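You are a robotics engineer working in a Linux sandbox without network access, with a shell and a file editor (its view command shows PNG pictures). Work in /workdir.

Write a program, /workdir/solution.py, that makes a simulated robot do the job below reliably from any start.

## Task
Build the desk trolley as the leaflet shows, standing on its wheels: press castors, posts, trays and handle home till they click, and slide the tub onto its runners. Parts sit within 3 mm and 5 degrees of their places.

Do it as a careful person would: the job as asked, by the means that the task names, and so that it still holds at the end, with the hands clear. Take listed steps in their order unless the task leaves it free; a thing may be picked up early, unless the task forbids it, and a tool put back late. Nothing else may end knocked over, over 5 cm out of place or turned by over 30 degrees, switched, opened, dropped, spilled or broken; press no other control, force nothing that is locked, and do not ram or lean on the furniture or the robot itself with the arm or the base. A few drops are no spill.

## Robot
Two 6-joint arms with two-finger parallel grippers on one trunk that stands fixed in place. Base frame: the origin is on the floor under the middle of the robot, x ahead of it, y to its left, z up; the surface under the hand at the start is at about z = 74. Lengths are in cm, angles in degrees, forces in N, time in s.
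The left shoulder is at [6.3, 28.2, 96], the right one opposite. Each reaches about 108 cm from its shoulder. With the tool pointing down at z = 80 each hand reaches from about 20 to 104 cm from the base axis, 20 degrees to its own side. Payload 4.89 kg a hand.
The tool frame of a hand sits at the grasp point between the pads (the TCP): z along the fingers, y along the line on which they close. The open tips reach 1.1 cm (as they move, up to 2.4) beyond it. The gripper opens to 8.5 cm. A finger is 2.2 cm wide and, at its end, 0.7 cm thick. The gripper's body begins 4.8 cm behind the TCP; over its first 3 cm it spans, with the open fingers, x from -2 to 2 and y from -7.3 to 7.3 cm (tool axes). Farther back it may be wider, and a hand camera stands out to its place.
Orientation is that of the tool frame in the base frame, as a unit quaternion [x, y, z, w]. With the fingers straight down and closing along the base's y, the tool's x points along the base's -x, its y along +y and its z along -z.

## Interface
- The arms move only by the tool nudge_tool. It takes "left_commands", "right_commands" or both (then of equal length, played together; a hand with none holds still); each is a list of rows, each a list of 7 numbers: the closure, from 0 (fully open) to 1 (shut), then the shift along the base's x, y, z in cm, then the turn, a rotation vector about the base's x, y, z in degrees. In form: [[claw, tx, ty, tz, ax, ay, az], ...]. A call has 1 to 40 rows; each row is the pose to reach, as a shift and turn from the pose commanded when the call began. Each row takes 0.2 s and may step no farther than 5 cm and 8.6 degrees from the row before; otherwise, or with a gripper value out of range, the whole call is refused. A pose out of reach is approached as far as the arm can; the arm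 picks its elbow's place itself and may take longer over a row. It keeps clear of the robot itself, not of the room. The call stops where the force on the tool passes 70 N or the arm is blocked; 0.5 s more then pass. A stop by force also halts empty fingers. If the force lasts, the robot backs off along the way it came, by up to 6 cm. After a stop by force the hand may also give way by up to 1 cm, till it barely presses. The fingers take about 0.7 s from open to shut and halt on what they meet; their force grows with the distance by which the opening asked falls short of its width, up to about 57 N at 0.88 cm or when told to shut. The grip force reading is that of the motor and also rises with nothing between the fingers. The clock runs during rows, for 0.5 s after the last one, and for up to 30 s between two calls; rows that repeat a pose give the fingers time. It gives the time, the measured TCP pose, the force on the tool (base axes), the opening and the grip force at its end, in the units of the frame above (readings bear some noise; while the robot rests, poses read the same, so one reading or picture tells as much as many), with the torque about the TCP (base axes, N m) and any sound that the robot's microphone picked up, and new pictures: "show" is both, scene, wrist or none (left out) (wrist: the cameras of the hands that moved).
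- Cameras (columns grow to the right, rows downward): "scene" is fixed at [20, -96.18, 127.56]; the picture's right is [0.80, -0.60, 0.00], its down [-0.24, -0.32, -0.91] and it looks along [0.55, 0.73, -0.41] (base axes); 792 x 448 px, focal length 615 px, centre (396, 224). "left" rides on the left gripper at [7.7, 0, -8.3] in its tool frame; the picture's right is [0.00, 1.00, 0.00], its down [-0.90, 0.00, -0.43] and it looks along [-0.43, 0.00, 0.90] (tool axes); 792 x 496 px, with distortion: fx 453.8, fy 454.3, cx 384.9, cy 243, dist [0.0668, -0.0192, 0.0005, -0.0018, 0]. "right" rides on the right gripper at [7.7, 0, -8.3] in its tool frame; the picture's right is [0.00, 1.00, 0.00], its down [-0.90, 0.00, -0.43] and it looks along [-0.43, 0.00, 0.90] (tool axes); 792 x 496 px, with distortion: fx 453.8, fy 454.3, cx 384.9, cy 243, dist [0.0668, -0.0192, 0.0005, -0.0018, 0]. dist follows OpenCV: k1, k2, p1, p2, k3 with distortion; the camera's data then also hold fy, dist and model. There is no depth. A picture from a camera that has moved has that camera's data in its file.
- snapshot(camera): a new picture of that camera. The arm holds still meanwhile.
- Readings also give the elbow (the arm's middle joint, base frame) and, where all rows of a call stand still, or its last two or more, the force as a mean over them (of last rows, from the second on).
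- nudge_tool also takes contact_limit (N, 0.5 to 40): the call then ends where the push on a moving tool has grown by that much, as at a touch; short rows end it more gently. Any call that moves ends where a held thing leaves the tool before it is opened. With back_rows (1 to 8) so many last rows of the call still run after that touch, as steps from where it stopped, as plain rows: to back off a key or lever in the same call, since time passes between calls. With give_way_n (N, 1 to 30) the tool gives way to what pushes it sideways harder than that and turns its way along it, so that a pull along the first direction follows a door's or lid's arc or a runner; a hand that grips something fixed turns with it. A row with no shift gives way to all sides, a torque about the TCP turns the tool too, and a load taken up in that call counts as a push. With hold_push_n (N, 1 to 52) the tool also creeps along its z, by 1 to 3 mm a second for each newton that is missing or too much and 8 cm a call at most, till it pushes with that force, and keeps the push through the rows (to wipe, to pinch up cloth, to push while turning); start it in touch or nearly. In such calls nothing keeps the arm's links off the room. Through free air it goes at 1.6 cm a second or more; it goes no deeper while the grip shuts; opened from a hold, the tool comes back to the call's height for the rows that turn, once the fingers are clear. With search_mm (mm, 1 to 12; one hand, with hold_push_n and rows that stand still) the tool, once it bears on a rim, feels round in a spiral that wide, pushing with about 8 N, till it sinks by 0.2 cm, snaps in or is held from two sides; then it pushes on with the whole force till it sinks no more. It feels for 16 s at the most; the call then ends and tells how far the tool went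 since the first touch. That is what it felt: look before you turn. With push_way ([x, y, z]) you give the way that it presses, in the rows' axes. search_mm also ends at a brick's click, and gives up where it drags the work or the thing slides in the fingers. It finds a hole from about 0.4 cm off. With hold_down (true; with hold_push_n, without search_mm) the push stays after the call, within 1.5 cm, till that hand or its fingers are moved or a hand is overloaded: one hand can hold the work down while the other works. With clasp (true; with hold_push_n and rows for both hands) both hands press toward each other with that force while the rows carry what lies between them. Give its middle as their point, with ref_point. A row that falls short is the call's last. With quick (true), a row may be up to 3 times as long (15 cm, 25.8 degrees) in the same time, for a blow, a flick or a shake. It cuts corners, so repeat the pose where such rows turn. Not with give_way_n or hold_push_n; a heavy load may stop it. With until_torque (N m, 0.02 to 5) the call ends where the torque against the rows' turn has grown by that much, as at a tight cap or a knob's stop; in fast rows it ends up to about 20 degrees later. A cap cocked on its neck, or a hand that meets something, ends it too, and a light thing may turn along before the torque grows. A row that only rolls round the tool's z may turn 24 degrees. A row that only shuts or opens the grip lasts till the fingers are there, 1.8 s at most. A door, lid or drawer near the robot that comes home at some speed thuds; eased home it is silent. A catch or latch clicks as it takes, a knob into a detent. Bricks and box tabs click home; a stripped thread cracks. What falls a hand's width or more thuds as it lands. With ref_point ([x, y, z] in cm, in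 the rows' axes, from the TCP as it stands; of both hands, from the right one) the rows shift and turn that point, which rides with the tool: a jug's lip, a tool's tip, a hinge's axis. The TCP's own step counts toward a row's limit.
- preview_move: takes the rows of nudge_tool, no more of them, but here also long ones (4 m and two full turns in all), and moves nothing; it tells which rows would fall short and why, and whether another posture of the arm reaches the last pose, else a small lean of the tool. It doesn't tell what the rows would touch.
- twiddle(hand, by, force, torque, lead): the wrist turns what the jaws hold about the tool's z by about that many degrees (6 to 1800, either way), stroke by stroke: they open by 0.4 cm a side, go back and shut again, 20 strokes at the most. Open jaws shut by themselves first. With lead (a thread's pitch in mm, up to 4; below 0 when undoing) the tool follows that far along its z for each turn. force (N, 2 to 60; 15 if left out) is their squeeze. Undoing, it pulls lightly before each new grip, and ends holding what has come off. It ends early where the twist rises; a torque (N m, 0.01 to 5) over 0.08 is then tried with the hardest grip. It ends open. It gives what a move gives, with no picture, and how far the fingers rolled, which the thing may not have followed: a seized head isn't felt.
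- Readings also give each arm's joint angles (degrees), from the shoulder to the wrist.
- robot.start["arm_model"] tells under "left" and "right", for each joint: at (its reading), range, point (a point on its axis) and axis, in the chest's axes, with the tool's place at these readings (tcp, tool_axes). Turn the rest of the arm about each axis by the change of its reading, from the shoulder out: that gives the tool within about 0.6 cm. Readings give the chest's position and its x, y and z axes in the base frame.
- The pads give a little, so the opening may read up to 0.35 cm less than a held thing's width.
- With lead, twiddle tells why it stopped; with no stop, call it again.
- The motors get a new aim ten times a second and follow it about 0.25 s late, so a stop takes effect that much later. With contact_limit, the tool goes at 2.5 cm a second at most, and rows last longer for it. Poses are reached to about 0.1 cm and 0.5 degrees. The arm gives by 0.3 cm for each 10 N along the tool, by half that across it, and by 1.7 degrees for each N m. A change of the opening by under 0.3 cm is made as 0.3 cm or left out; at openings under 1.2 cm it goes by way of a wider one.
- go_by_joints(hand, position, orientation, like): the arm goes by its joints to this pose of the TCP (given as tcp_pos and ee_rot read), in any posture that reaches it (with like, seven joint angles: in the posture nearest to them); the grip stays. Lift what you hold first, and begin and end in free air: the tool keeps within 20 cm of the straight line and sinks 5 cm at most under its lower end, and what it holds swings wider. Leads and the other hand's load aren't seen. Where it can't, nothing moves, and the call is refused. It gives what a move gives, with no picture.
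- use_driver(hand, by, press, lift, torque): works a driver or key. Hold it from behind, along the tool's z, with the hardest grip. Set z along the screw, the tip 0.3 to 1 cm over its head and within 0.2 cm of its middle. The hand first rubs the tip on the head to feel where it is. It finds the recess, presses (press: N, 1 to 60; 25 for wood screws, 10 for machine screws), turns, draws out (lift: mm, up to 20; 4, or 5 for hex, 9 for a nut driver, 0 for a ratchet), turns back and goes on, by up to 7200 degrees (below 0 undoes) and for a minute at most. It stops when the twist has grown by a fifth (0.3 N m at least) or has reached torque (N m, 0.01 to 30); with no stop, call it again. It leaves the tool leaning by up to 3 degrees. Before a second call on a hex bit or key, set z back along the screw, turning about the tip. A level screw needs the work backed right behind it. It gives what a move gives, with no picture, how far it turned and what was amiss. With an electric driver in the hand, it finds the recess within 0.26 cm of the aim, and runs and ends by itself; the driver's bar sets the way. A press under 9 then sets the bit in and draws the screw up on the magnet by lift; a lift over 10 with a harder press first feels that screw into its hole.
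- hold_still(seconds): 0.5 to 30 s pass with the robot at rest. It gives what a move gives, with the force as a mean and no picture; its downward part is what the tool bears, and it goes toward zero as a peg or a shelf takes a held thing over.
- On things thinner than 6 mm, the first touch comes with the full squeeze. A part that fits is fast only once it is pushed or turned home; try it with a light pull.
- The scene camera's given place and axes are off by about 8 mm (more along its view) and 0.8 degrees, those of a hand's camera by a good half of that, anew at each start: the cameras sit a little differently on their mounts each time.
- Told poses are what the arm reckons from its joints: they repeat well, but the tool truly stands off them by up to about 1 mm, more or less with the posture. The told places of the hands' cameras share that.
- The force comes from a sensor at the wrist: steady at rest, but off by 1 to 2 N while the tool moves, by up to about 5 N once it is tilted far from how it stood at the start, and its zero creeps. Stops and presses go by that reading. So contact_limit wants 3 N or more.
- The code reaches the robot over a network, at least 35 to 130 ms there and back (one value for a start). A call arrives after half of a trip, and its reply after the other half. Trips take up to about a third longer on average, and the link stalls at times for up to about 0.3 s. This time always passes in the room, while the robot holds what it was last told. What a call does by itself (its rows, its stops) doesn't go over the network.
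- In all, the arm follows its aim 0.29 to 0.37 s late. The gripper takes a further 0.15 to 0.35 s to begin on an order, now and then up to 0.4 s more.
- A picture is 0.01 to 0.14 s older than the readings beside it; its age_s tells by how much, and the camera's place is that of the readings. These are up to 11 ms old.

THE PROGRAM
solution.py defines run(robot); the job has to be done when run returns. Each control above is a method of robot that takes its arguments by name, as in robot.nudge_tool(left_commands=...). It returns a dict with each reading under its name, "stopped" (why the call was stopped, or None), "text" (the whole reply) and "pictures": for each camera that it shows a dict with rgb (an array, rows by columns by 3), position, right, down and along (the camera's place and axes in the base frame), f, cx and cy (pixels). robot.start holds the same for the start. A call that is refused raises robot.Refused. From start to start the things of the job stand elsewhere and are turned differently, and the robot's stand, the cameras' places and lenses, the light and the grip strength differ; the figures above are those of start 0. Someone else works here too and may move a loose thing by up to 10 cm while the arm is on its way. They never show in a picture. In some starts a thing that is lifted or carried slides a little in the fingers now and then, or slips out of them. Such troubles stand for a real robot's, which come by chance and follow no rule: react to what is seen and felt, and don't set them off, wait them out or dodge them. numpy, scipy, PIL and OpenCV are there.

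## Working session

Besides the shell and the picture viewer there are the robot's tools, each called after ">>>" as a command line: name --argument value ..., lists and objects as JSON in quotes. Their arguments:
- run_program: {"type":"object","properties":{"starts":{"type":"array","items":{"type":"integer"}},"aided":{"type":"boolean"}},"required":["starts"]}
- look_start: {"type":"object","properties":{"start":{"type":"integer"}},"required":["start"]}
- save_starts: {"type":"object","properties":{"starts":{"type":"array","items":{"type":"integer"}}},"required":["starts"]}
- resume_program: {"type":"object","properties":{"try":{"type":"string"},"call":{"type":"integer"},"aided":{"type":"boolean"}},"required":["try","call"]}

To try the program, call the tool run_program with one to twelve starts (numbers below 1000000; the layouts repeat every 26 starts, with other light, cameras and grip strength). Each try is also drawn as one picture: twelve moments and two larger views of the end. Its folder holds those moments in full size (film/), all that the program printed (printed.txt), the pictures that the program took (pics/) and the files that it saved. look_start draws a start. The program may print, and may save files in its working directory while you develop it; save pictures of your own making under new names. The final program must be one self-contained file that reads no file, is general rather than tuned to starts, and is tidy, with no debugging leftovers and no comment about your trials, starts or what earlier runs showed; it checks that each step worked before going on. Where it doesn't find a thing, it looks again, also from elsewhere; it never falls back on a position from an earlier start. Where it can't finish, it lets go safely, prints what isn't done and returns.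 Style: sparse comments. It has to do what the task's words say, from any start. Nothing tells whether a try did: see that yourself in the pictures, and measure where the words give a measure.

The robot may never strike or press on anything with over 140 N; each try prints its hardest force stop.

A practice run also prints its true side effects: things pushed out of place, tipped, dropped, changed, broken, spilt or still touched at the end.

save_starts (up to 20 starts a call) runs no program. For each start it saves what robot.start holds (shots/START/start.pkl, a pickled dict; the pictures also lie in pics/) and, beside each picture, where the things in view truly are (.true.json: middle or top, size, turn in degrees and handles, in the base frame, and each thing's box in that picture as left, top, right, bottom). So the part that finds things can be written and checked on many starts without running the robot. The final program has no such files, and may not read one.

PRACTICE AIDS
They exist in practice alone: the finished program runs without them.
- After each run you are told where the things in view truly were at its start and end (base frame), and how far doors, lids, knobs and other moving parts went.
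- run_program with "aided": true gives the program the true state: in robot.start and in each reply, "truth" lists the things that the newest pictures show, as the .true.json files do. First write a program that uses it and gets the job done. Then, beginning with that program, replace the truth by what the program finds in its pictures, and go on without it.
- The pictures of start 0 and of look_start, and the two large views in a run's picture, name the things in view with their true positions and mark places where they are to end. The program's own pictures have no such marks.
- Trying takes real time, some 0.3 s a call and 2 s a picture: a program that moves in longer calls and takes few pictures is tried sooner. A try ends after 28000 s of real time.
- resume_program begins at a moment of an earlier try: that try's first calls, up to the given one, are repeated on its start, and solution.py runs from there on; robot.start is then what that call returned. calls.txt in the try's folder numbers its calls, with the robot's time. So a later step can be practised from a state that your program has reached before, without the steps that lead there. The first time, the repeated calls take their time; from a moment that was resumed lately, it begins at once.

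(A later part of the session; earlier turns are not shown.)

```bash
cd /workdir; cat src/i_grasp.py
```

```text
# ---------------------------------------------------------------- taking hold

class Grasp:
    """A tool pose in a part's axes. A castor held by its wheel swings, so it has other such poses later."""

    def __init__(self, T, width, opening, cost=0.0, later=None):
        self.T, self.width, self.opening, self.cost = T, width, opening, cost
        self.swings, self.later = bool(later), later or [(0.0, T)]
        self.back = 6.0

    def run_up(self, T):
        return [backed(T, share * self.back) for share in (0, 0.25, 0.5, 1)]


def jaws(point, closing, lean, depth, way=-Z):
    """The tool pose that has the point between its pads, depth beyond the TCP."""
    R = frame(way, closing) @ turn(Y, -lean)
    return pose(R, point - depth * R[:, 2])


def fan(point, closing, leans, depths, width, opening, cost=0.0, way=-Z, fussy=1 / 60):
    """Grasps that share a closing line; the first lean and depth are the best."""
    return [Grasp(jaws(point, side * closing, lean, depth, way), width, opening,
                  cost + fussy * abs(lean - leans[0]) + 0.4 * abs(depth - depths[0]))
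            for side in (1, -1) for lean in leans for depth in depths]


def castor_grasps():
    grasps = []
    for side, depth, opening in itertools.product((Y, -Y), (1.3, 1.8, 2.3), (4.2, 3.4)):
        later = [(abs(lean - 25) / 80, jaws(AXLE, side, lean, depth)) for lean in (25, 10, 40, -10, -25)]
        grasps += [Grasp(jaws(AXLE, side, lean, depth), WHEEL_WIDTH, opening, 0.6 * depth - 0.4 * opening + 0.9, later)
                   for lean in range(0, 360, 12)]
    leans = [side * lean for lean in range(35, 126, 10) for side in (1, -1)]
    grasps += fan(AXLE + 0.05 * X, X, leans, (1.2, 1.7, 2.2), 3.1, 4.6, 1.0, fussy=0)
    for z, spin in itertools.product((0, -0.5), (0, 65, 90, 115)):
        grasps += fan(z * Z, turn(Z, spin) @ Y, leans, (1.6, 1.9), 1.45, 2.4, 1.5, fussy=0)
    return grasps


def post_grasps():
    return [grasp for spin in range(0, 180, 15) for below, cost in ((1.2, 0), (2.6, 0.5))
            for grasp in fan((POST - below) * Z, turn(Z, spin) @ Y, (30, 20, 40, 50, 58), (0, 0.8, 1.6, 2.3), 2.0, 3.6, cost)]


def wall_grasps(point, closing, cost=0.0):
    return fan(np.array(point), closing, (10, -5, 25, -20, 35, -35, 45), (1.7, 2.1, 2.5), WALL, 3.0, cost, fussy=1 / 120)


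def tray_grasps():
    long = [((x, k * (WALL_Y - WALL / 2), 1.4), Y, abs(x) / 15) for k in (1, -1) for x in (-5, -2.5, 0, 2.5, 5)]
    short = [((k * (WALL_X - WALL / 2), y, 1.4), X, 1.0) for k in (1, -1) for y in (-1.5, 0, 1.5)]
    return [grasp for spot in long + short for grasp in wall_grasps(*spot)]


def bar_grasps(rolls, leans, places, depths):
    return [grasp for roll in rolls for y in places
            for grasp in fan(BAR + y * Y, turn(Y, roll) @ X, leans, depths, 1.58, 3.4, abs(y) / 8, turn(Y, roll) @ -Z, 1 / 120)]


def leg_grasps():
    """By one leg of the handle, which leaves its bar to the other hand."""
    return [grasp for side in (np.eye(3), MIRROR) for spot, width in ((LEG[0] - 0.6 * Z, 2.02), ((LEG[1] + LEG[2]) / 2, 1.6))
            for grasp in fan(spot @ side, Y, range(0, 360, 15), (1.0, 1.4, 1.7, 2.1), width, 3.4, 2 - width, fussy=0)]


def base_grasps():
    """Over the floor and the rim of a long side, from beside it."""
    grasps = [grasp for k in (1, -1) for x in (0, 2, -2)
              for grasp in fan(np.array([x, k * (WALL_Y - 1.5), RIM / 2]), Z, (0, 6, -6, 12, -12, 24, -24), (1.2, 1.7),
                               2.55, 4.6, abs(x) / 5, -k * Y)]
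    for grasp in grasps:
        grasp.back = 3.6
    return grasps


def touches(point, width, way=-Z):
    """The fingertips a little above a point, ready to press it."""
    return [Grasp(jaws(point - (0.7 + 1.1 * abs(np.sin(np.radians(lean)))) * way, turn(Z, spin) @ Y, lean, fingertip(width), way),
                  width, width, abs(lean) / 25) for spin in range(0, 360, 15) for lean in (0, 8, 16, 25)]


def nudges(way):
    """Tool poses with the open fingertips at the tub's wall, to push it that way."""
    for lean, side in itertools.product(np.radians((40, 50, 30)), (-X, X)):
        cos, sin = np.cos(lean), np.sin(lean)
        yield jaws(1.4 * Z - TUB_WALL * way - 1.1 * (cos * way + sin * Z), side * way[1], 0, fingertip(4.5), sin * way - cos * Z)


GRASPS = {"castor": castor_grasps(), "post": post_grasps(), "shelf": tray_grasps(), "top": tray_grasps(),
          "handle": leg_grasps(), "base": base_grasps(),
          "tub": [grasp for k in (1, -1) for x in (0, 2, -2) for grasp in wall_grasps((x, k * 5.9, 2.4), Y, abs(x) / 6)]}


def slant(poses):
    """A cost for tools that don't point down."""
    return (np.degrees(np.arccos(np.clip(-poses[:, 2, 2], -1, 1))) / 60) ** 2


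Plan = collections.namedtuple("Plan", "cost arm grasp hold goal")


class Handler(Looker):
    """Takes things up and puts them down."""

    def choose(self, thing, grasps, goals=None, arms=None, extra=(), skip=(), held=False):
        """The easiest free grasp with which the thing can be set into one of the goals, given as (cost, pose)."""
        known = {}

        def tightness(arm, grasp, T, placing):
            key = arm, grasp.opening, placing, (T.round(3) + 0.0).tobytes()
            if key not in known:
                things = self.around(arm, [self.other(arm), thing, *skip]) + list(extra)
                poses = grasp.run_up(T)
                room = self.clearance(arm, poses[:1], things, grasp.opening, 1.0)[0]
                if room > 0:
                    room = self.clearance(arm, poses + [shifted(T, up * Z) for up in (1.5, 4)], things, grasp.opening, 1.0).min()
                if room > 0 and not placing:
                    room = min(room, self.clearance(arm, poses, [thing], grasp.opening, 1.0).min())
                known[key] = np.inf if room < 0.17 else 2 * max(0.6 - room, 0)
            return known[key]

        picks = thing.T @ np.array([grasp.T for grasp in grasps])
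        options = []
        for arm in arms or self.arms:
            first = np.array([grasp.cost for grasp in grasps]) + (0 if held else arm.strain(picks) + slant(picks))
            options += [(cost, arm, k) for k, cost in enumerate(first) if cost < 5]
        best = Plan(np.inf, None, None, None, None)
        for cost, arm, k in sorted(options, key=lambda option: option[0]):
            if cost >= best.cost:
                break
            grasp, ends = grasps[k], [(0.0, grasps[k].T, None)]
            if goals:
                ends = [(a + b, hold, j) for a, hold in grasp.later for j, (b, _) in enumerate(goals)]
                tools = np.array([goals[j][1] @ hold for _, hold, j in ends])
                more = np.array([end[0] for end in ends]) + arm.strain(tools) + slant(tools)
                ends = [(more[n], *ends[n][1:]) for n in np.argsort(more) if cost + more[n] < best.cost]
            if ends and not held:
                cost += tightness(arm, grasp, picks[k], False)
            for more, hold, j in ends:
                if cost + more >= best.cost:
                    break
                total = cost + more + (tightness(arm, grasp, goals[j][1] @ hold, True) if goals else 0)
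                if total < best.cost:
                    best = Plan(total, arm, grasp, hold, j)
        return best if best.arm else None

    def approach(self, arm, thing, grasp, spread):
        """Brings the open fingers round the thing, after a last look at it."""
        self.spread(arm, grasp.opening)
        self.travel(arm, backed(thing.T @ grasp.T, grasp.back))
        if not confirm([self.look(arm)], thing, spread, bodies(self.things, thing)):
            raise Trouble(f"the {thing.name} is not where it was")
        other = self.other(arm)
        if other.load is thing:
            other.hold = inv(other.T) @ thing.T
        T = thing.T @ grasp.T
        if self.clearance(arm, grasp.run_up(T), width=grasp.opening, care=1).min() < 0:
            raise Trouble(f"there is no room for the fingers at the {thing.name}")
        if not (self.settle(arm, backed(T, min(4, grasp.back))) and self.slide(arm, T, 0.8, 6) and apart(arm.T, T)[0] < 0.3):
            self.slide(arm, backed(T, grasp.back))
            raise Trouble(f"the fingers didn't get to the {thing.name}")

    def seize(self, arm, thing, grasp, spread):
        self.approach(arm, thing, grasp, spread)
        self.close(arm, thing, grasp)

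    def close(self, arm, thing, grasp):
        arm.grasp = grasp
        self.spread(arm, 0)
        if abs(arm.width - grasp.width) > 0.2 + 0.06 * grasp.width:
            self.let_go(arm)
            raise Trouble(f"the fingers missed the {thing.name}")

    def take(self, arm, thing, grasp):
        spread = [0.3, 0.3, 0.1, 1, 1, 3] if thing.name == "castor" or self.other(arm).load else [0.4, 0.4, 0.08, 0.3, 0.3, 2]
        self.seize(arm, thing, grasp, spread)
        arm.load, arm.hold, arm.held_width = thing, inv(arm.T) @ thing.T, arm.width
        arm.lay = thing.T[:3, :3]

    def pick(self, arm, thing, grasp):
        self.take(arm, thing, grasp)
        self.shift(arm, 4 * Z, 1.5)

    def let_go(self, arm):
        grasp, arm.grasp, arm.load = arm.grasp, None, None
        self.spread(arm, grasp.opening)
        ways = [backed(arm.aim, 6), shifted(arm.aim, 6 * Z), shifted(backed(arm.aim, 4), 4 * Z)]
        rooms = [self.clearance(arm, course(arm.side, arm.aim, T, 1.0), width=arm.gap).min() for T in ways]
        self.slide(arm, ways[int(np.argmax(np.array(rooms) + (0.2, 0, 0)))], 2.0)

    def set_down(self, arm, T):
        """Lowers the load to that pose, or till it touches, and lets go."""
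        goal = T @ inv(arm.hold)
        self.travel(arm, shifted(goal, 3.5 * Z))
        self.slide(arm, goal, 0.35, 5)
        self.relax(arm)
        arm.load.T = T
        self.let_go(arm)

    def elbow_room(self, things):
        """For each cell of the plan: how far it is from the things and from the table's edges."""
        free = (open_table(self.table, self.leaflet) & (PLAN[..., 0] > self.table.edge + 2)).astype(np.uint8)
        free = cv2.dilate(free, np.ones((1, 11), np.uint8))
        for thing in things:
            cv2.fillConvexPoly(free, cv2.convexHull(cells(thing.corners())[:, ::-1].copy()), 0)
        return CELL * cv2.distanceTransform(free, cv2.DIST_L2, 5)

    def put_aside(self, arm, avoid=(), serves=None):
        """Lays the load on a free spot of the table, the way that it lay before."""
        thing = arm.load
        room = self.elbow_room([other for other in self.things[2:] if other is not thing] + list(avoid))
        spots = PLAN[::4, ::4][room[::4, ::4] > 2]
        poses, costs = [], []
        for yaw in range(-165, 181, 15):
            R = turn(Z, yaw) @ arm.lay
            T = np.tile(resting(thing.shape, pose(R, -R @ np.mean(thing.bounds, 0))), (len(spots), 1, 1))
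            balls = filling(thing.shape, 0.8)
            under = apply(T[0], balls[:, :3])[:, :2] + spots[:, None]
            gap = (room[tuple(np.moveaxis(cells(under), 2, 0))] - balls[:, 3]).min(1)
            T[:, :2, 3] += spots
            tools = T @ inv(arm.hold)
            cost = arm.strain(tools) + slant(tools) + np.linalg.norm(spots - thing.middle[:2], axis=1) / 40 + abs(yaw) / 300
            poses += list(T[gap > 0.8])
            costs += list((cost + np.maximum(4.5 - gap, 0) ** 2 / 5)[gap > 0.8])
        grasp = Grasp(inv(arm.hold), arm.grasp.width, arm.grasp.opening)
        tried = []
        for k in np.argsort(costs)[:np.isfinite(costs).sum()]:
            T = poses[k]
            if len(tried) < 60 and all(far > 6 or bent > 20 for far, bent in (apart(T, other) for other in tried)):
                tried.append(T)
                if self.choose(thing, [grasp], [(0.0, T)], [arm], held=True) and (not serves or serves(T)):
                    return self.set_down(arm, T)
        raise Trouble(f"there is no free spot for the {thing.name}")

    def hand_over(self, giver, grasps, goals=None):
        """Passes the load to the other hand, in a grasp that serves one of the goals."""
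        taker, thing = self.other(giver), giver.load
        giving, balls = Thing("hand", hand_shape(3.4), inv(giver.hold)), filling(hand_shape(3.4), 0.3)
        fits = lambda grasp: min((giving.distance(apply(T, balls[:, :3]), 3) - balls[:, 3]).min() for T in grasp.run_up(grasp.T))
        plans = [self.choose(thing, [grasp], goals, [taker], held=True) for grasp in grasps if grasp.cost < 0.4 and fits(grasp) > 1]
        places = np.tile(np.eye(4), (20000, 1, 1))
        places[:, :3, :3] = Rotation.random(len(places), self.random).as_matrix()
        places[:, :3, 3] = self.random.uniform((self.table.edge + 10, -45, 84), (self.table.edge + 22, 30, 112), (len(places), 3))
        gives = places @ inv(giver.hold)
        first = giver.strain(gives) + slant(gives) + (places[:, 2, 3] - TABLE) / 20
        places, gives, first = (k[first < 4] for k in (places, gives, first))
        options = []
        for plan in filter(None, plans):
            takes = places @ plan.grasp.T
            cost = first + plan.cost + taker.strain(takes) + slant(takes)
            options += [(cost[k], k, plan) for k in np.argsort(cost)[:150] if np.isfinite(cost[k])]
        rest = self.around(giver, [taker, thing])
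        for _, k, plan in sorted(options, key=lambda option: option[0])[:1500]:
            give, take = giver.grasp.run_up(gives[k]), plan.grasp.run_up(places[k] @ plan.grasp.T)
            if (self.clearance(giver, give, rest).min() > 2.5 and self.clearance(taker, take, rest, 3.4).min() > 2.5
                    and self.clearance(taker, take, giver.things(give[0], 3.4), 3.4).min() > 0.8
                    and self.clearance(giver, give, taker.things(take[0], 3.4), 3.4).min() > 0.8):
                break
        else:
            raise Trouble(f"there is no room to pass the {thing.name} on")
        self.travel(giver, gives[k])
        self.measure(giver)
        self.take(taker, thing, plan.grasp)
        taker.lay = giver.lay
        self.let_go(giver)
        return plan

    def measure(self, arm, spots=(), helps=1):
        """Finds afresh how the load sits in the hand and, with spots on it to watch, where the trolley stands."""
        helper, thing = self.other(arm), arm.load
        P = apply(thing.T, thing.core[::1 + len(thing.core) // 12])
        P = np.vstack([P, *itertools.islice(itertools.cycle(spots), len(P) // 2)])
        self.pause()
        views = [self.look(arm)]
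        if helps == 1:
            views.append(self.watch(helper, P, thing, [views[0].eye]))
        for _ in range(helps if helps > 1 else 0):
            views.append(self.watch(helper, P, thing, [view.eye for view in views[1:]], (64, 75, 84)))
        swings = arm.grasp.swings
        if swings:
            thing.T = thing.T @ about_axle(arm.swing)
        pivot = AXLE if swings else apply(inv(arm.hold), 1.2 * Z)
        fit = thing.fit([0.3, 0.06, 0.3, 2.5, 8 if swings else 4, 1.5], axes=arm.T[:3, :3], pivot=pivot)
        starts = (lambda fit: [fit.T @ about_axle(by) for by in (-15, -10, -5, 5, 10, 15)]) if swings else jogged
        if len(spots):
            self.trolley.T = self.levelled(self.trolley.T)
            others = bodies([other for other in self.things if other is not thing], self.trolley)
            fits = register(views, [fit, self.trolley.fit(STANDING)], others, 1, starts)
        else:
            fits = [refit(views, fit, bodies(self.things, thing), starts=starts)]
        if min(fit.score for fit in fits) < TRUSTED:
            raise Trouble(f"the {thing.name} or the trolley is not where it was")
        for body, fit in zip((thing, self.trolley), fits):
            body.T = fit.T
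        if swings:
            arm.swing = np.degrees(np.arctan2(-thing.T[2, 0], thing.T[2, 2]))
            thing.T = thing.T @ about_axle(-arm.swing)
        arm.hold = inv(arm.T) @ thing.T
```

```bash
cd /workdir; sed -n 1,260p src/j_job.py
```

```text
# ---------------------------------------------------------------- the job

HARDEST = 52
DEPTH = 1.1
TOP = pose(None, 2 * TIER * Z)
HANDLE_SEAT = shifted(TOP, (CORNERS[0, 0], 0, RIM))
TUB_HOME = shifted(TOP, -(TUB_HANGS + TUB_RIM) * Z)
BAR_GRASPS = bar_grasps((0, 15, -15, 30, -30, 45, -45), (0, 20, -20, 35, -35), (0, 1.5, -1.5), (1.0, 1.7))
END_GRASPS = wall_grasps((WALL / 2 - WALL_X, 0, 2 * TIER + 1.4), X)


def holding_grasps(side):
    """For the hand that steadies the trolley: by a long wall of its top, by its end or by its handle."""
    walls = [grasp for x in (0, 2.5, -2.5, 5, -5)
             for grasp in wall_grasps((x, side[1] * (WALL_Y - WALL / 2), 2 * TIER + 1.4), Y, abs(x) / 25)]
    bar = [Grasp(HANDLE_SEAT @ grasp.T, grasp.width, grasp.opening, grasp.cost + 0.6) for grasp in BAR_GRASPS]
    return walls + END_GRASPS + bar


def both_ways(seat):
    return [(0.0, seat @ flat(0, 0, 0, yaw)) for yaw in (0, 180)]


class Builder(Handler):
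    """Puts the trolley together. A seat is a part's pose in the trolley's axes, once it is home."""

    def __init__(self, robot):
        super().__init__(robot)
        self.tub, self.tub_off = None, 0.0
        self.unloaded = np.zeros(3)

    def goals(self, seats):
        return [(cost, self.trolley.T @ seat) for cost, seat in seats]

    def fetch(self, name, seats, grasps=None, avoid=()):
        """Takes up a loose part so that it can go into one of the seats; gives the arm and that seat."""
        if not self.parts(name):
            raise Trouble(f"no {name} is in view")
        plan_for = lambda thing, *skip: self.choose(thing, grasps or GRASPS[name], self.goals(seats), None, avoid, skip)
        thing = min(self.parts(name), key=lambda thing: getattr(plan_for(thing), "cost", 100 - bool(self.any_grasp(thing))))
        for _ in range(4):
            self.inspect(thing)
            plan = plan_for(thing)
            if plan:
                self.pick(plan.arm, thing, plan.grasp)
                if plan.grasp.swings:
                    plan.arm.hold, plan.arm.swing = inv(plan.hold), -19.0
                return plan.arm, seats[plan.goal][1]
            plan = self.any_grasp(thing)
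            if not plan:
                self.make_room(thing)
                continue
            self.pick(plan.arm, thing, plan.grasp)
            if name == "handle":
                if not self.choose(thing, grasps, self.goals(seats), [self.other(plan.arm)], held=True):
                    plan = self.hand_over(plan.arm, GRASPS[name])
                plan = self.hand_over(plan.arm, grasps, self.goals(seats))
                return plan.arm, seats[plan.goal][1]
            self.put_aside(plan.arm, serves=lambda T: getattr(plan_for(new_part(name, T), thing), "cost", np.inf) < 4)
        raise Trouble(f"the {name} can't be gripped as it has to be")

    def any_grasp(self, thing, skip=(), extra=()):
        """A grasp with which the thing can also be put down again."""
        apron = Thing("apron", Shape().box((self.table.edge - 8, -99, TABLE - 1), (self.table.edge, 99, TABLE), 0), np.eye(4))
        return self.choose(thing, GRASPS[thing.name], extra=[apron, *extra], skip=skip)

    def make_room(self, thing):
        """Moves a neighbour that keeps the fingers from the thing."""
        near = [other for other in self.parts() + [self.trolley] * (not self.upright) if other is not thing]
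        near = sorted(near, key=lambda other: room_for(thing, [thing.T], [other], 9)[0])[:3]
        zone = Thing("zone", Shape().box(thing.bounds[0] - 1.5, thing.bounds[1] + 1.5), thing.T)
        for skip in [[other] for other in near] + [near[:2], near]:
            freed = lambda *moved: getattr(self.any_grasp(thing, skip, moved), "cost", np.inf) < 3
            for other in skip if freed() else ():
                if other is self.trolley:
                    return self.drag(self.way_off(thing))
                if self.any_grasp(other):
                    return self.clear_away(other, zone, lambda T: freed(new_part(other.name, T)))
        raise Trouble(f"the {thing.name} can't be gripped where it lies")

    def clear_away(self, part, zone, serves=None):
        self.inspect(part)
        plan = self.any_grasp(part)
        if not plan:
            raise Trouble(f"the {part.name} is in the way")
        self.pick(plan.arm, part, plan.grasp)
        self.put_aside(plan.arm, [zone], serves)

    def tool_for(self, arm, seat):
        return self.trolley.T @ seat @ inv(arm.hold)

    def bring(self, arm, seat, offset, spots=(0.3 * Z,)):
        """Holds the load off its seat by offset, with the load and the trolley measured there."""
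        self.travel(arm, shifted(self.tool_for(arm, seat), offset + 1.2 * unit(offset)))
        for _ in range(3):
            before = self.tool_for(arm, seat)
            self.measure(arm, (self.trolley.T @ seat)[:3, 3] + spots, 1 if arm.load.name in ("castor", "post") else 2)
            if not self.settle(arm, shifted(self.tool_for(arm, seat), offset), 5):
                break
            far, bent = apart(before, self.tool_for(arm, seat))
            if far < 0.5 and bent < 3:
                return
        raise Trouble(f"the {arm.load.name} didn't come to its place")

    def insert(self, arm, seat):
        """Lowers the load into its seat as far as it goes freely; gives the tool's pose for when it is home."""
        for _ in range(4):
            self.bring(arm, seat, (DEPTH + 1.0) * Z)
            self.unloaded, self.snapped = arm.force, False
            if (self.thread if arm.grasp.swings else self.probe)(arm, seat):
                return self.tool_for(arm, seat)
            self.shift(arm, 1.5 * Z)
            wedged = (arm.force - self.unloaded)[2] < -1.4
            if wedged:
                self.slide(arm, shifted(self.tool_for(arm, seat), 0.15 * Z), 0.3, 12)
                return self.tool_for(arm, seat)
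        raise Trouble(f"the {arm.load.name} doesn't go into its place")

    def thread(self, arm, seat):
        """Sets the tip of a hanging castor in its hole, then brings the stem upright."""
        goal, home = self.tool_for(arm, seat), self.trolley.T @ seat
        tip = apply(home @ about_axle(arm.swing), -STEM * Z) - apply(home, -STEM * Z)
        self.settle(arm, shifted(goal, (DEPTH + 0.4) * Z - tip))
        for by in ((DEPTH - 0.2) * Z - tip, (DEPTH - 0.4) * Z, 0.15 * Z):
            if not self.slide(arm, shifted(goal, by), 0.3, 5):
                break
        return arm.T[2, 3] - goal[2, 3] < 0.5

    def probe(self, arm, seat):
        """Dips the load into its seat; where it meets the rim, again a little aside. Wide parts tilt, so they get less push."""
        goal, first = self.tool_for(arm, seat), self.random.uniform(0, 360)
        low, entered, step = (0.3, 1.02, 0.14) if arm.load.name == "post" else (0.65, 0.9, 0.09)
        for aside in [0 * X] + [turn(Z, first + 60 * k) @ (step * X) for k in range(6)]:
            over, dipped = (shifted(goal, aside + height * Z) for height in (DEPTH + 0.45, low))
            up = shifted(arm.aim, max(over[2, 3] - arm.aim[2, 3], 0) * Z)
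            self.follow(arm, [up, up, over, over, *straight(over, dipped, 0.2), dipped], contact_limit=20)
            if arm.T[2, 3] - goal[2, 3] < entered:
                if arm.load.name != "post":
                    self.slide(arm, shifted(goal, aside + 0.15 * Z), 0.2, 8)
                return True
        return False

    def press(self, arm, floor, way=-Z):
        """Pushes on step by step till a click is heard, but not below floor; tells whether it was."""
        for _ in range(14):
            if self.snapped or (arm.force - self.unloaded)[2] > HARDEST or arm.T[2, 3] < floor:
                break
            self.shift(arm, 0.35 * way)
        self.relax(arm)
        return self.snapped

    def poke(self, thing, point):
        """Presses a point of a seated part with the shut fingertips."""
        plan = self.choose(thing, touches(point, 0.0))
        if not plan:
            raise Trouble(f"the {thing.name} can't be reached to press it")
        arm = plan.arm
        self.approach(arm, thing, plan.grasp, [0.2, 0.2, 0.05, 0.1, 0.1, 1])
        self.unloaded, self.snapped = arm.force, False
        done = self.press(arm, arm.T[2, 3] - 1.6)
        self.shift(arm, 6 * Z)
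        if not done:
            raise Trouble(f"the {thing.name} didn't click home")

    def attach(self, thing, seat):
        shape = Shape().add(self.trolley.shape, np.zeros(3))
        if thing.name == "castor":
            shape.add(SWIVEL, seat[:3, 3] - SWIVEL.rods[0][1])
            self.wheel_seats.append(seat)
        else:
            shape.add(thing.shape, seat[:3, 3])
        if thing.name == "top":
            self.trolley.T = self.trolley.T @ pose(seat[:3, :3])
        self.trolley.reshape(shape)
        self.things.remove(thing)
        self.wanted[thing.name] -= 1

    def check_seated(self, arm, thing, seat):
        """Looks whether a part that has been let go of lies in its seat."""
        P = apply(thing.T, thing.core[::1 + len(thing.core) // 12])
        views = [self.watch(self.other(arm), P, thing)]
        views.append(self.watch(arm, P, thing, [views[0].eye]))
        self.trolley.T = self.levelled(self.trolley.T)
        fits = register(views, [thing.fit([0.3, 0.3, 0.3, 4, 4, 2]), self.trolley.fit(STANDING)])
        thing.T, self.trolley.T = (fit.T for fit in fits)
        corners = CORNERS[:2] * (0, 1, 0) if thing.name == "handle" else CORNERS
        off = np.linalg.norm(apply(thing.T, corners) - apply(self.trolley.T @ seat, corners), axis=1).max()
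        if min(fit.score for fit in fits) < TRUSTED or off > 1.15:
            raise Trouble(f"the {thing.name} doesn't lie in its seat")

    def mount_castor(self, corner):
        outward = heading(np.sign(corner))
        seats = [(abs(by) / 60, flat(*corner[:2], -STUB, outward + by) @ UPSIDE_DOWN) for by in range(-165, 181, 15)]
        arm, seat = self.fetch("castor", seats)
        for _ in range(3):
            goal = self.insert(arm, seat)
            if self.press(arm, goal[2, 3] - 0.35):
                castor = arm.load
                self.let_go(arm)
                return self.attach(castor, seat)
            self.shift(arm, 3 * Z)
        raise Trouble("the castor didn't click home")

    def mount_post(self, corner, tier):
        arm, seat = self.fetch("post", [(0.0, flat(*corner[:2], tier * TIER + RIM, spin)) for spin in range(0, 360, 15)])
        post = arm.load
        done = self.press(arm, self.insert(arm, seat)[2, 3] - 0.5)
        self.let_go(arm)
        if not done:
            post.T = self.trolley.T @ seat
            self.poke(post, POST * Z)
        self.attach(post, seat)

    def mount_tray(self, name, tier):
        seats = both_ways(pose(None, tier * TIER * Z))
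        if name == "top":
            seats = [(2.0 * ((self.trolley.T @ seat)[1, 0] > 0), seat) for _, seat in seats]
        arm, seat = self.fetch(name, seats)
        tray = arm.load
        self.insert(arm, seat)
        self.relax(arm)
        self.let_go(arm)
        self.check_seated(arm, tray, seat)
        self.poke(tray, FLOOR * Z)
        self.attach(tray, seat)

    def steady(self, arm, grasps, avoid):
        """Takes hold of the trolley's top, clear of what the other arm is going to do; follows how that shifts it."""
        plan = self.choose(self.trolley, grasps, arms=[arm], extra=avoid)
        if not plan:
            raise Trouble("the trolley can't be held")
        seen = lambda: adjust([self.look(arm)], [self.trolley.fit(LYING)], FINE, others=bodies(self.things, self.trolley)).T
        measured = self.trolley.T
        self.approach(arm, self.trolley, plan.grasp, STANDING)
        self.trolley.T = before = seen()
        self.close(arm, self.trolley, plan.grasp)
        self.trolley.T = seen() @ inv(before) @ (measured if apart(measured, before)[0] < 0.6 else before)

    def mount_handle(self):
        arm, seat = self.fetch("handle", [(0.0, HANDLE_SEAT)], BAR_GRASPS)
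        handle = arm.load
        self.insert(arm, seat)
        self.relax(arm)
        self.let_go(arm)
        self.check_seated(arm, handle, seat)
        outward = self.trolley.T[:3, 0]
        arm = self.left if outward[1] > 0 else self.right
        for inward in (0.4, 0.25, 0.55):
            plan = self.choose(handle, bar_grasps((0, 15), (10, 0, -10, 25), (0,), (1.0,)), arms=[arm])
            if not plan:
                break
            if not self.other(arm).grasp:
                self.steady(self.other(arm), END_GRASPS, arm.things(handle.T @ plan.grasp.T, 3.4))
            self.seize(arm, handle, plan.grasp, [0.3, 0.3, 0.1, 2, 2, 1])
            self.unloaded, self.snapped = arm.force, False
            start = arm.aim
            done = self.press(arm, arm.T[2, 3] - 1.0, -Z - inward * outward)
            self.slide(arm, start)
            self.let_go(arm)
            if done:
```

```bash
cd /workdir; sed -n 261,500p src/j_job.py
```

```text
                self.let_go(self.other(arm))
                return self.attach(handle, seat)
        raise Trouble("the handle didn't click home")

    def hang_tub(self):
        """Slides the tub onto its runners as far as the fingers can hold it."""
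        out = Y * -np.sign(self.trolley.T[0, 1])
        away = lambda by: by * self.trolley.T[:3, :3] @ out
        plan = self.choose(self.trolley, holding_grasps(-out), arms=[self.left])
        avoid = [Thing(thing.name, thing.shape, shifted(thing.T, away(by) - 3 * Y)) for by in (0, -10)
                 for thing in (self.left.things(self.trolley.T @ plan.grasp.T, 3.0) if plan else ())]
        arm, seat = self.fetch("tub", both_ways(shifted(TUB_HOME, 5.2 * out + 0.25 * Z)), avoid=avoid)
        tub, holder = arm.load, self.other(arm)
        grip = arm.T[:3, 3] + 1.2 * arm.T[:3, 2]
        arm.hold = inv(arm.T) @ swung(tub.T, turn(np.cross(Z, tub.middle - grip), TUB_SAG), grip)
        self.measure(arm, helps=0)
        mouth = [x * self.trolley.T[:3, 0] + away(2) + z * Z for x in (-9, 9) for z in (-5, 5)]
        for _ in range(4):
            self.bring(arm, seat, away(9.5), mouth)
            self.steady(holder, holding_grasps(-out), arm.things(self.tool_for(arm, seat), 3.0) + arm.things())
            goal = self.tool_for(arm, seat)
            self.settle(arm, shifted(goal, away(8.3)), 5)
            if self.slide(arm, shifted(goal, away(6)), 0.25, 4) and self.slide(arm, goal, 0.8, 8):
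                break
            self.slide(arm, shifted(goal, away(9.5)), 1.0)
            self.let_go(holder)
        else:
            raise Trouble("the tub doesn't go onto its runners")
        self.shift(arm, -0.3 * Z)
        arm.grasp = Grasp(arm.grasp.T, WALL, 1.8)
        self.let_go(arm)
        self.tub, self.tub_off = tub, 5.2 * out[1]
        tub.name, self.wanted["tub"] = "hanging tub", 0

    def locate_tub(self, arm):
        """Finds how far the tub hangs from the middle of its runners."""
        tub, views = self.tub, []
        tub.T = self.trolley.T @ shifted(TUB_HOME, self.tub_off * Y)
        front = -5.9 * np.sign(tub.T[0, 1])
        P, ahead = apply(tub.T, [(x, front, z) for x in (-5.9, 5.9) for z in (0.5, 3.3)]), apply(tub.T, 6 * front * Y)
        for _ in range(2):
            views.append(self.watch(arm, P, tub, [ahead] + [view.eye for view in views], (64, 75, 84), (24, 30, 36)))
        fits = register(views, [tub.fit([0.15, 0.5, 0.05, 0.5, 0.5, 1], axes=tub.T[:3, :3]), self.trolley.fit(STANDING)], pinned=0)
        if min(fit.score for fit in fits) < TRUSTED:
            raise Trouble("the tub doesn't hang on its runners")
        tub.T, self.trolley.T = (fit.T for fit in fits)
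        self.tub_off = (inv(self.trolley.T) @ tub.T)[1, 3]

    def push_tub(self):
        """Pushes the tub to the middle of its runners with the fingertips, while the other hand holds the trolley."""
        free = [arm for arm in self.arms if not arm.grasp]
        arm = min(free, key=lambda arm: math.dist(arm.T[:3, 3], self.tub.middle))
        for _ in range(5):
            self.locate_tub(arm)
            if abs(self.tub_off) < 0.24:
                self.tub = None
                return
            way = -np.sign(self.tub_off) * Y
            along = self.trolley.T[:3, :3] @ way
            for tool in nudges(way):
                end = self.trolley.T @ shifted(TUB_HOME, -0.05 * way) @ tool
                start = shifted(end, -(abs(self.tub_off) + 2.5) * along)
                if self.clearance(arm, straight(start, end, 1.0), self.around(arm, [self.tub]), 4.5).min() > 0.2:
                    break
            else:
                raise Trouble("the tub can't be reached to push it")
            if not self.other(arm).grasp:
                self.steady(self.other(arm), holding_grasps(way), arm.things(start, 4.5) + arm.things(end, 4.5))
            self.spread(arm, 4.5)
            self.travel(arm, start)
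            self.settle(arm, start)
            self.slide(arm, end, 0.4, 8)
            self.pause()
            self.tub_off = -way[1] * min((end - arm.T)[:3, 3] @ along + 0.05, abs(self.tub_off))
            self.tub.T = self.trolley.T @ shifted(TUB_HOME, self.tub_off * Y)
            self.shift(arm, -4 * along, 2.0)
        raise Trouble("the tub is not in the middle of its runners")

    def sites(self, depths):
        """Places for the trolley to stand on, so far from the table's edge; the first depth is the best."""
        y = self.trolley.T[1, 3]
        sites = [(abs(dx - depths[0]) / 5 + abs(dy) / 20 + abs(yaw) / 25, flat(self.table.edge + dx, y + dy, TABLE + WHEELS_HIGH, end + yaw))
                 for dx in depths for dy in (0, -3, 3, -6, 6, -10, 10) for yaw in (0, 10, -10, 20, -20) for end in (90, -90)]
        room = room_for(self.trolley, [T for _, T in sites], self.things[1:], 4)
        return [(cost + (4 - gap) / 3, T) for (cost, T), gap in zip(sites, room) if gap > 0.8]

    def way_off(self, thing):
        """A short free way for the base that takes it off the thing."""
        start, others, ways = self.trolley.T, self.things[1:], []
        least = min(room_for(self.trolley, [start], others)[0], 0.5) - 0.05
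        for far, way in itertools.product((2, 3.5, 5, 7), range(0, 360, 15)):
            path = straight(start, shifted(start, turn(Z, way) @ (far * X)), 1.0)
            if path[-1][0, 3] > self.table.edge + 10 and room_for(self.trolley, path, others, 1).min() > least:
                gaps = [room_for(self.trolley, path[-1:], things, 4)[0] for things in ([thing], self.parts())]
                ways.append((gaps[0] + gaps[1] / 2 - far / 10, path))
        if not ways:
            raise Trouble("the base is hemmed in")
        return max(ways, key=lambda way: way[0])[1]

    def way_to_edge(self, things):
        """The freest way for the base to where a long side overhangs the table's edge."""
        start, ways = self.trolley.T, []
        square = turn(Z, -wrap(heading(start[:3, 0]) - 90, 180)) @ start[:3, :3]
        for dy, first in itertools.product((0, 1, -1, 2, -2, 4, -4, 6, -6, 9, -9), (0, 0.5, 1)):
            end = pose(square, (self.table.edge + WALL_Y - 3.5, start[1, 3] + dy, start[2, 3]))
            via = pose(square, start[:3, 3] + first * dy * Y)
            path = [T for a, b in ((start, via), (via, end)) for T in straight(a, b, 1.0)]
            ways.append((min(room_for(self.trolley, path[1:], things).min(), 1.5) - abs(dy) / 40, path))
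        return max(ways, key=lambda way: way[0])

    def drag(self, path):
        """Moves the upturned base under the open fingertips."""
        plan = self.choose(self.trolley, touches(np.zeros(3), 6.0, Z), [(0.0, path[-1])])
        if not plan:
            raise Trouble("the base can't be reached to move it")
        arm = plan.arm
        self.approach(arm, self.trolley, plan.grasp, STANDING)
        self.unloaded = arm.force
        for _ in range(8):
            if (arm.force - self.unloaded)[2] < 7:
                self.shift(arm, -0.25 * Z if (arm.force - self.unloaded)[2] > 2 else -0.4 * Z)
        hold = inv(self.trolley.T) @ arm.aim
        self.follow(arm, [shifted(T, (self.trolley.T - T)[2, 3] * Z) @ hold for T in path + path[-1:]])
        self.trolley.T = arm.aim @ inv(hold)
        self.shift(arm, 7 * Z)
        self.locate_trolley(arm)

    def drag_to_edge(self):
        """Clears the base's way, and what the trolley is going to stand in front of, and drags it."""
        path = self.way_to_edge(self.holders + self.parts("shelf", "top", "tub"))[1]
        y = path[-1][1, 3]
        lane = Thing("lane", Shape().box((self.table.edge, y - 13, TABLE), (self.table.edge + 60, y + 13, TABLE + 9)), np.eye(4))
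        for part in self.parts():
            if room_for(self.trolley, path, [part]).min() < 0.8 or lane.distance(part.middle[None])[0] < 0:
                self.clear_away(part, lane)
        self.drag(self.way_to_edge(self.things[1:])[1])

    def carry_base(self, grasps, depths):
        sites = self.sites(depths)
        plan = sites and self.choose(self.trolley, grasps, sites)
        if plan:
            self.pick(plan.arm, self.trolley, plan.grasp)
            self.set_down(plan.arm, sites[plan.goal][1])
            self.locate_trolley(plan.arm)
        return plan

    def turn_over(self):
        """Stands the base on its wheels, well back from the table's edge."""
        for _ in range(4):
            if not self.upright and not self.carry_base(GRASPS["base"], (13, 12, 11)):
                self.drag_to_edge()
        if not self.upright:
            raise Trouble("the base can't be turned over")
        if self.trolley.T[0, 3] < self.table.edge + 15:
            self.carry_base(GRASPS["shelf"], (19, 17, 21))

    def recover(self):
        """Frees the hands, and looks at everything afresh."""
        for arm in self.arms:
            if arm.grasp and not arm.load:
                self.let_go(arm)
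        for arm in self.arms:
            if arm.load:
                views, corners = [], apply(self.trolley.T, CORNERS)
                with contextlib.suppress(Trouble):
                    for _ in range(3):
                        views.append(self.watch(self.other(arm), corners, self.trolley, [view.eye for view in views],
                                                (20, 35, 50), (42, 48)))
                    self.find_trolley(views)
                self.put_aside(arm)
        self.take_stock(self.sweep(3))

    def persist(self, step, *args):
        for left in range(5, -1, -1):
            try:
                if left < 5:
                    self.recover()
                return step(*args)
            except Trouble as trouble:
                print(f"{trouble}; {'looking again' if left else 'giving up'}")
                if not left:
                    raise

    def far_first(self):
        return sorted(CORNERS, key=lambda corner: -math.dist(apply(self.trolley.T, corner), self.left.shoulder))

    def build(self):
        self.calibrate()
        for corner in self.far_first():
            self.persist(self.mount_castor, corner)
        self.persist(self.turn_over)
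        for tier, tray in enumerate(("shelf", "top")):
            for corner in self.far_first():
                self.persist(self.mount_post, corner, tier)
            self.persist(self.mount_tray, tray, tier + 1)
        self.persist(self.mount_handle)
        self.persist(self.hang_tub)
        self.persist(self.push_tub)

    def withdraw(self):
        """Lets go of everything, and takes the hands away."""
        for arm in sorted(self.arms, key=lambda arm: arm.load is None):
            try:
                if arm.load:
                    self.put_aside(arm)
            except Trouble:
                self.slide(arm, shifted(arm.aim, (TABLE - arm.load.corners()[:, 2].min()) * Z), 0.5, 5)
            if arm.grasp:
                self.let_go(arm)
        for arm in self.arms:
            with contextlib.suppress(Trouble):
                self.park(arm)

    def undone(self):
        return [f"{count} x {name}" for name, count in self.wanted.items() if count] + ["pushing the tub in"] * bool(self.tub)


def run(robot):
    builder = Builder(robot)
    try:
        builder.build()
    except Trouble:
        print("Not done:", ", ".join(builder.undone()))
    else:
        print("The trolley is built.")
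    with contextlib.suppress(Trouble):
        builder.withdraw()
```

```bash
cd /workdir; dev/b.sh dev/rec.py; cat dev/b.sh; cat tmp/tb.py; cat tmp/tb2.py; (OMP_NUM_THREADS=1 QUICK=1 timeout 1200 python3 tmp/d3.py > /tmp/d3.out 2>&1 &) ; cat tmp/pv.py | head -60
```

```text
#!/bin/bash
# dev build: all of src plus the given extra files
cd /workdir; python3 - "$@" <<'PY'
import sys,glob
parts=[open(f).read().strip('\n') for f in sorted(glob.glob('src/[a-z]_*.py'))+sys.argv[1:]]
open('solution.py','w').write('\n\n\n'.join(parts)+'\n')
PY
python3 -m py_compile solution.py && rm -rf __pycache__
"""tub benchmark cases"""
from pv import *
import re,pv
def cases(pats=('047','049')):
    out=[]
    for run in sorted(sum((glob.glob('/workdir/runs/'+p+'*') for p in pats),[])):
        r=os.path.basename(run); txt=open(run+'/log.txt').read()
        if 'hang_tub' not in txt: continue
        st=states(r); key=max(k for k in st if isinstance(k,int) and st[k]['wanted']['tub']==1); b=builder(r,key)
        part=txt[txt.index('hang_tub'):]; hold=None; ms=[]; ls=[]
        for l in part.split('\n'):
            m=re.search(r'(measure|locate_tub).*pics \[([\d, ]+)\]',l)
            if not m: continue
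            ns=eval('['+m[2]+']'); ds=[pics(r)[n] for n in ns]
            if m[1]=='measure' and len(ns)==1: hold=inv(ds[0]['T'][ds[0]['cam']])@[T for n,T in ds[0]['things'] if n=='tub'][0]
            else: (ms if m[1]=='measure' else ls).append([{k:v for k,v in d.items()} for d in ds])
        out.append(dict(run=r,hold=hold,ms=ms,ls=ls,shape=b.trolley.shape.__dict__)); pv._c.clear()
    return out
def mkview(d):
    p=dict(d['pic']); p['rgb']=cv2.imdecode(p['rgb'],1); h=d['cam']; o='left' if h=='right' else 'right'
    cam=Camera(); cam.error=d['err']; cam.cast=d.get('cast')
    v=View(p,cam,[(hand_shape(round(max(d['w'][h],0),1),False),d['T'][h]),(hand_shape(round(max(d['w'][o],0),1)),d['T'][o])]); v.d=d; return v
if __name__=='__main__':
    c=cases(); pickle.dump(c,open('tubcases.pkl','wb')); print([(k['run'],len(k['ms']),len(k['ls'])) for k in c])
from tb import *
C=pickle.load(open('tubcases.pkl','rb')); ims=[]
for c in C:
    if c['run'][9:] in sys.argv[1:]:
        ds=c['ms'][0]; T=ds[0]['T'][ds[0]['cam']]@c['hold']
        for d in ds:
            v=mkview(d); ims.append(overlay(v,[(tub_shape(),T)],1.5,0.2,apply(T,2*Z),420,flip=True)[100:-100])
mont(ims,3,'a.png',1)
#!/usr/bin/env python3
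"""pv.py RUN n n n [-k zoom] [-c cols] [-raw] [-z size]: logged pictures with their fits -> tmp/a.png"""
import sys; sys.path.insert(0,'/workdir/tmp')
from dv import *
load_src('abcdefghij',globals())
def P4(T): return '(%.2f %.2f %.2f y%.1f t%.1f)'%(*T[:3,3],heading(T[:3,0]),angle(T[:3,2],Z))
def mkshape(d):
    s=Shape(); s.__dict__.update(d); return s
_c={}
def pics(run):
    if run not in _c: _c[run]=pickle.load(open((glob.glob(f'/workdir/runs/{run}/pics.pkl')+glob.glob(f'/workdir/runs/{run}*/pics.pkl'))[0],'rb'))
    return _c[run]
def view(run,n,cam=None):
    d=pics(run)[n]; p=dict(d['pic']); p['rgb']=cv2.imdecode(p['rgb'],1); h=d['cam']; o='left' if h=='right' else 'right'
    if cam is None: cam=Camera(); cam.error=d['err']; cam.cast=d.get('cast')
    v=View(p,cam,[(hand_shape(round(max(d['w'][h],0),1),False),d['T'][h]),(hand_shape(round(max(d['w'][o],0),1)),d['T'][o])]); v.d=d; v.n=n
    return v
def states(run): return pickle.load(open((glob.glob(f'/workdir/runs/{run}/states.pkl')+glob.glob(f'/workdir/runs/{run}*/states.pkl'))[0],'rb'))
def builder(run,call):
    class R: pass
    d=pickle.load(open(f'/workdir/tmp/states/{run}.pkl','rb')) if call is None else states(run)[call]
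    s=Builder.__new__(Builder); s.left,s.right=s.arms=[Arm(h) for h in HANDS]; s.random=np.random.default_rng(1); s.snapped=False
    s.wanted=dict(d['wanted']); s.things=[]
    for t in d['things']:
        th=Thing(t['name'],mkshape(t['shape'])); th.__dict__.update({k:v for k,v in t.items() if k!='shape'}); s.things.append(th)
    s.table,s.leaflet,s.trolley=s.things[:3]; s.holders=s.parts('holder'); s.wheel_seats=[]; s.tub_off=0; s.unloaded=np.zeros(3); s.__dict__.update(d.get('more',{})); s.tub=(s.parts('hanging tub') or [None])[0]
    for a,(e,c,claw,T,w) in zip(s.arms,d['arms']): a.camera.error,a.camera.cast,a.claw,a.T,a.aim,a.width=e,c,claw,T,T,w
    return s
if __name__=='__main__':
    a=sys.argv[1:]; opt=lambda k,d: float(a.pop(a.index(k)+1)) if k in a else d
    k,c,z,sc=opt('-k',1),opt('-c',2),opt('-z',0),opt('-s',1); ims=[]; ns=[int(x) for x in a[1:] if x.isdigit()]
    for n in ns:
        v=view(a[0],n); fits=[] if '-raw' in a else [(mkshape(s),T) for s,T,_ in v.d['fits'][-2:]]
        mid=lambda f: apply(f[1],np.mean(f[0].bounds(),0))
        if '-lab' in a: v.image=PAL[v.label][...,::-1].astype(np.float32)/1.15
        ims.append(overlay(v,fits,k,0.15,mid((mkshape(v.d['fits'][-2:][0][0]),v.d['fits'][-2:][0][1])) if z else None,z,flip=True))
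    mont(ims,int(c),'/workdir/tmp/a.png',sc,labels=ns)
```

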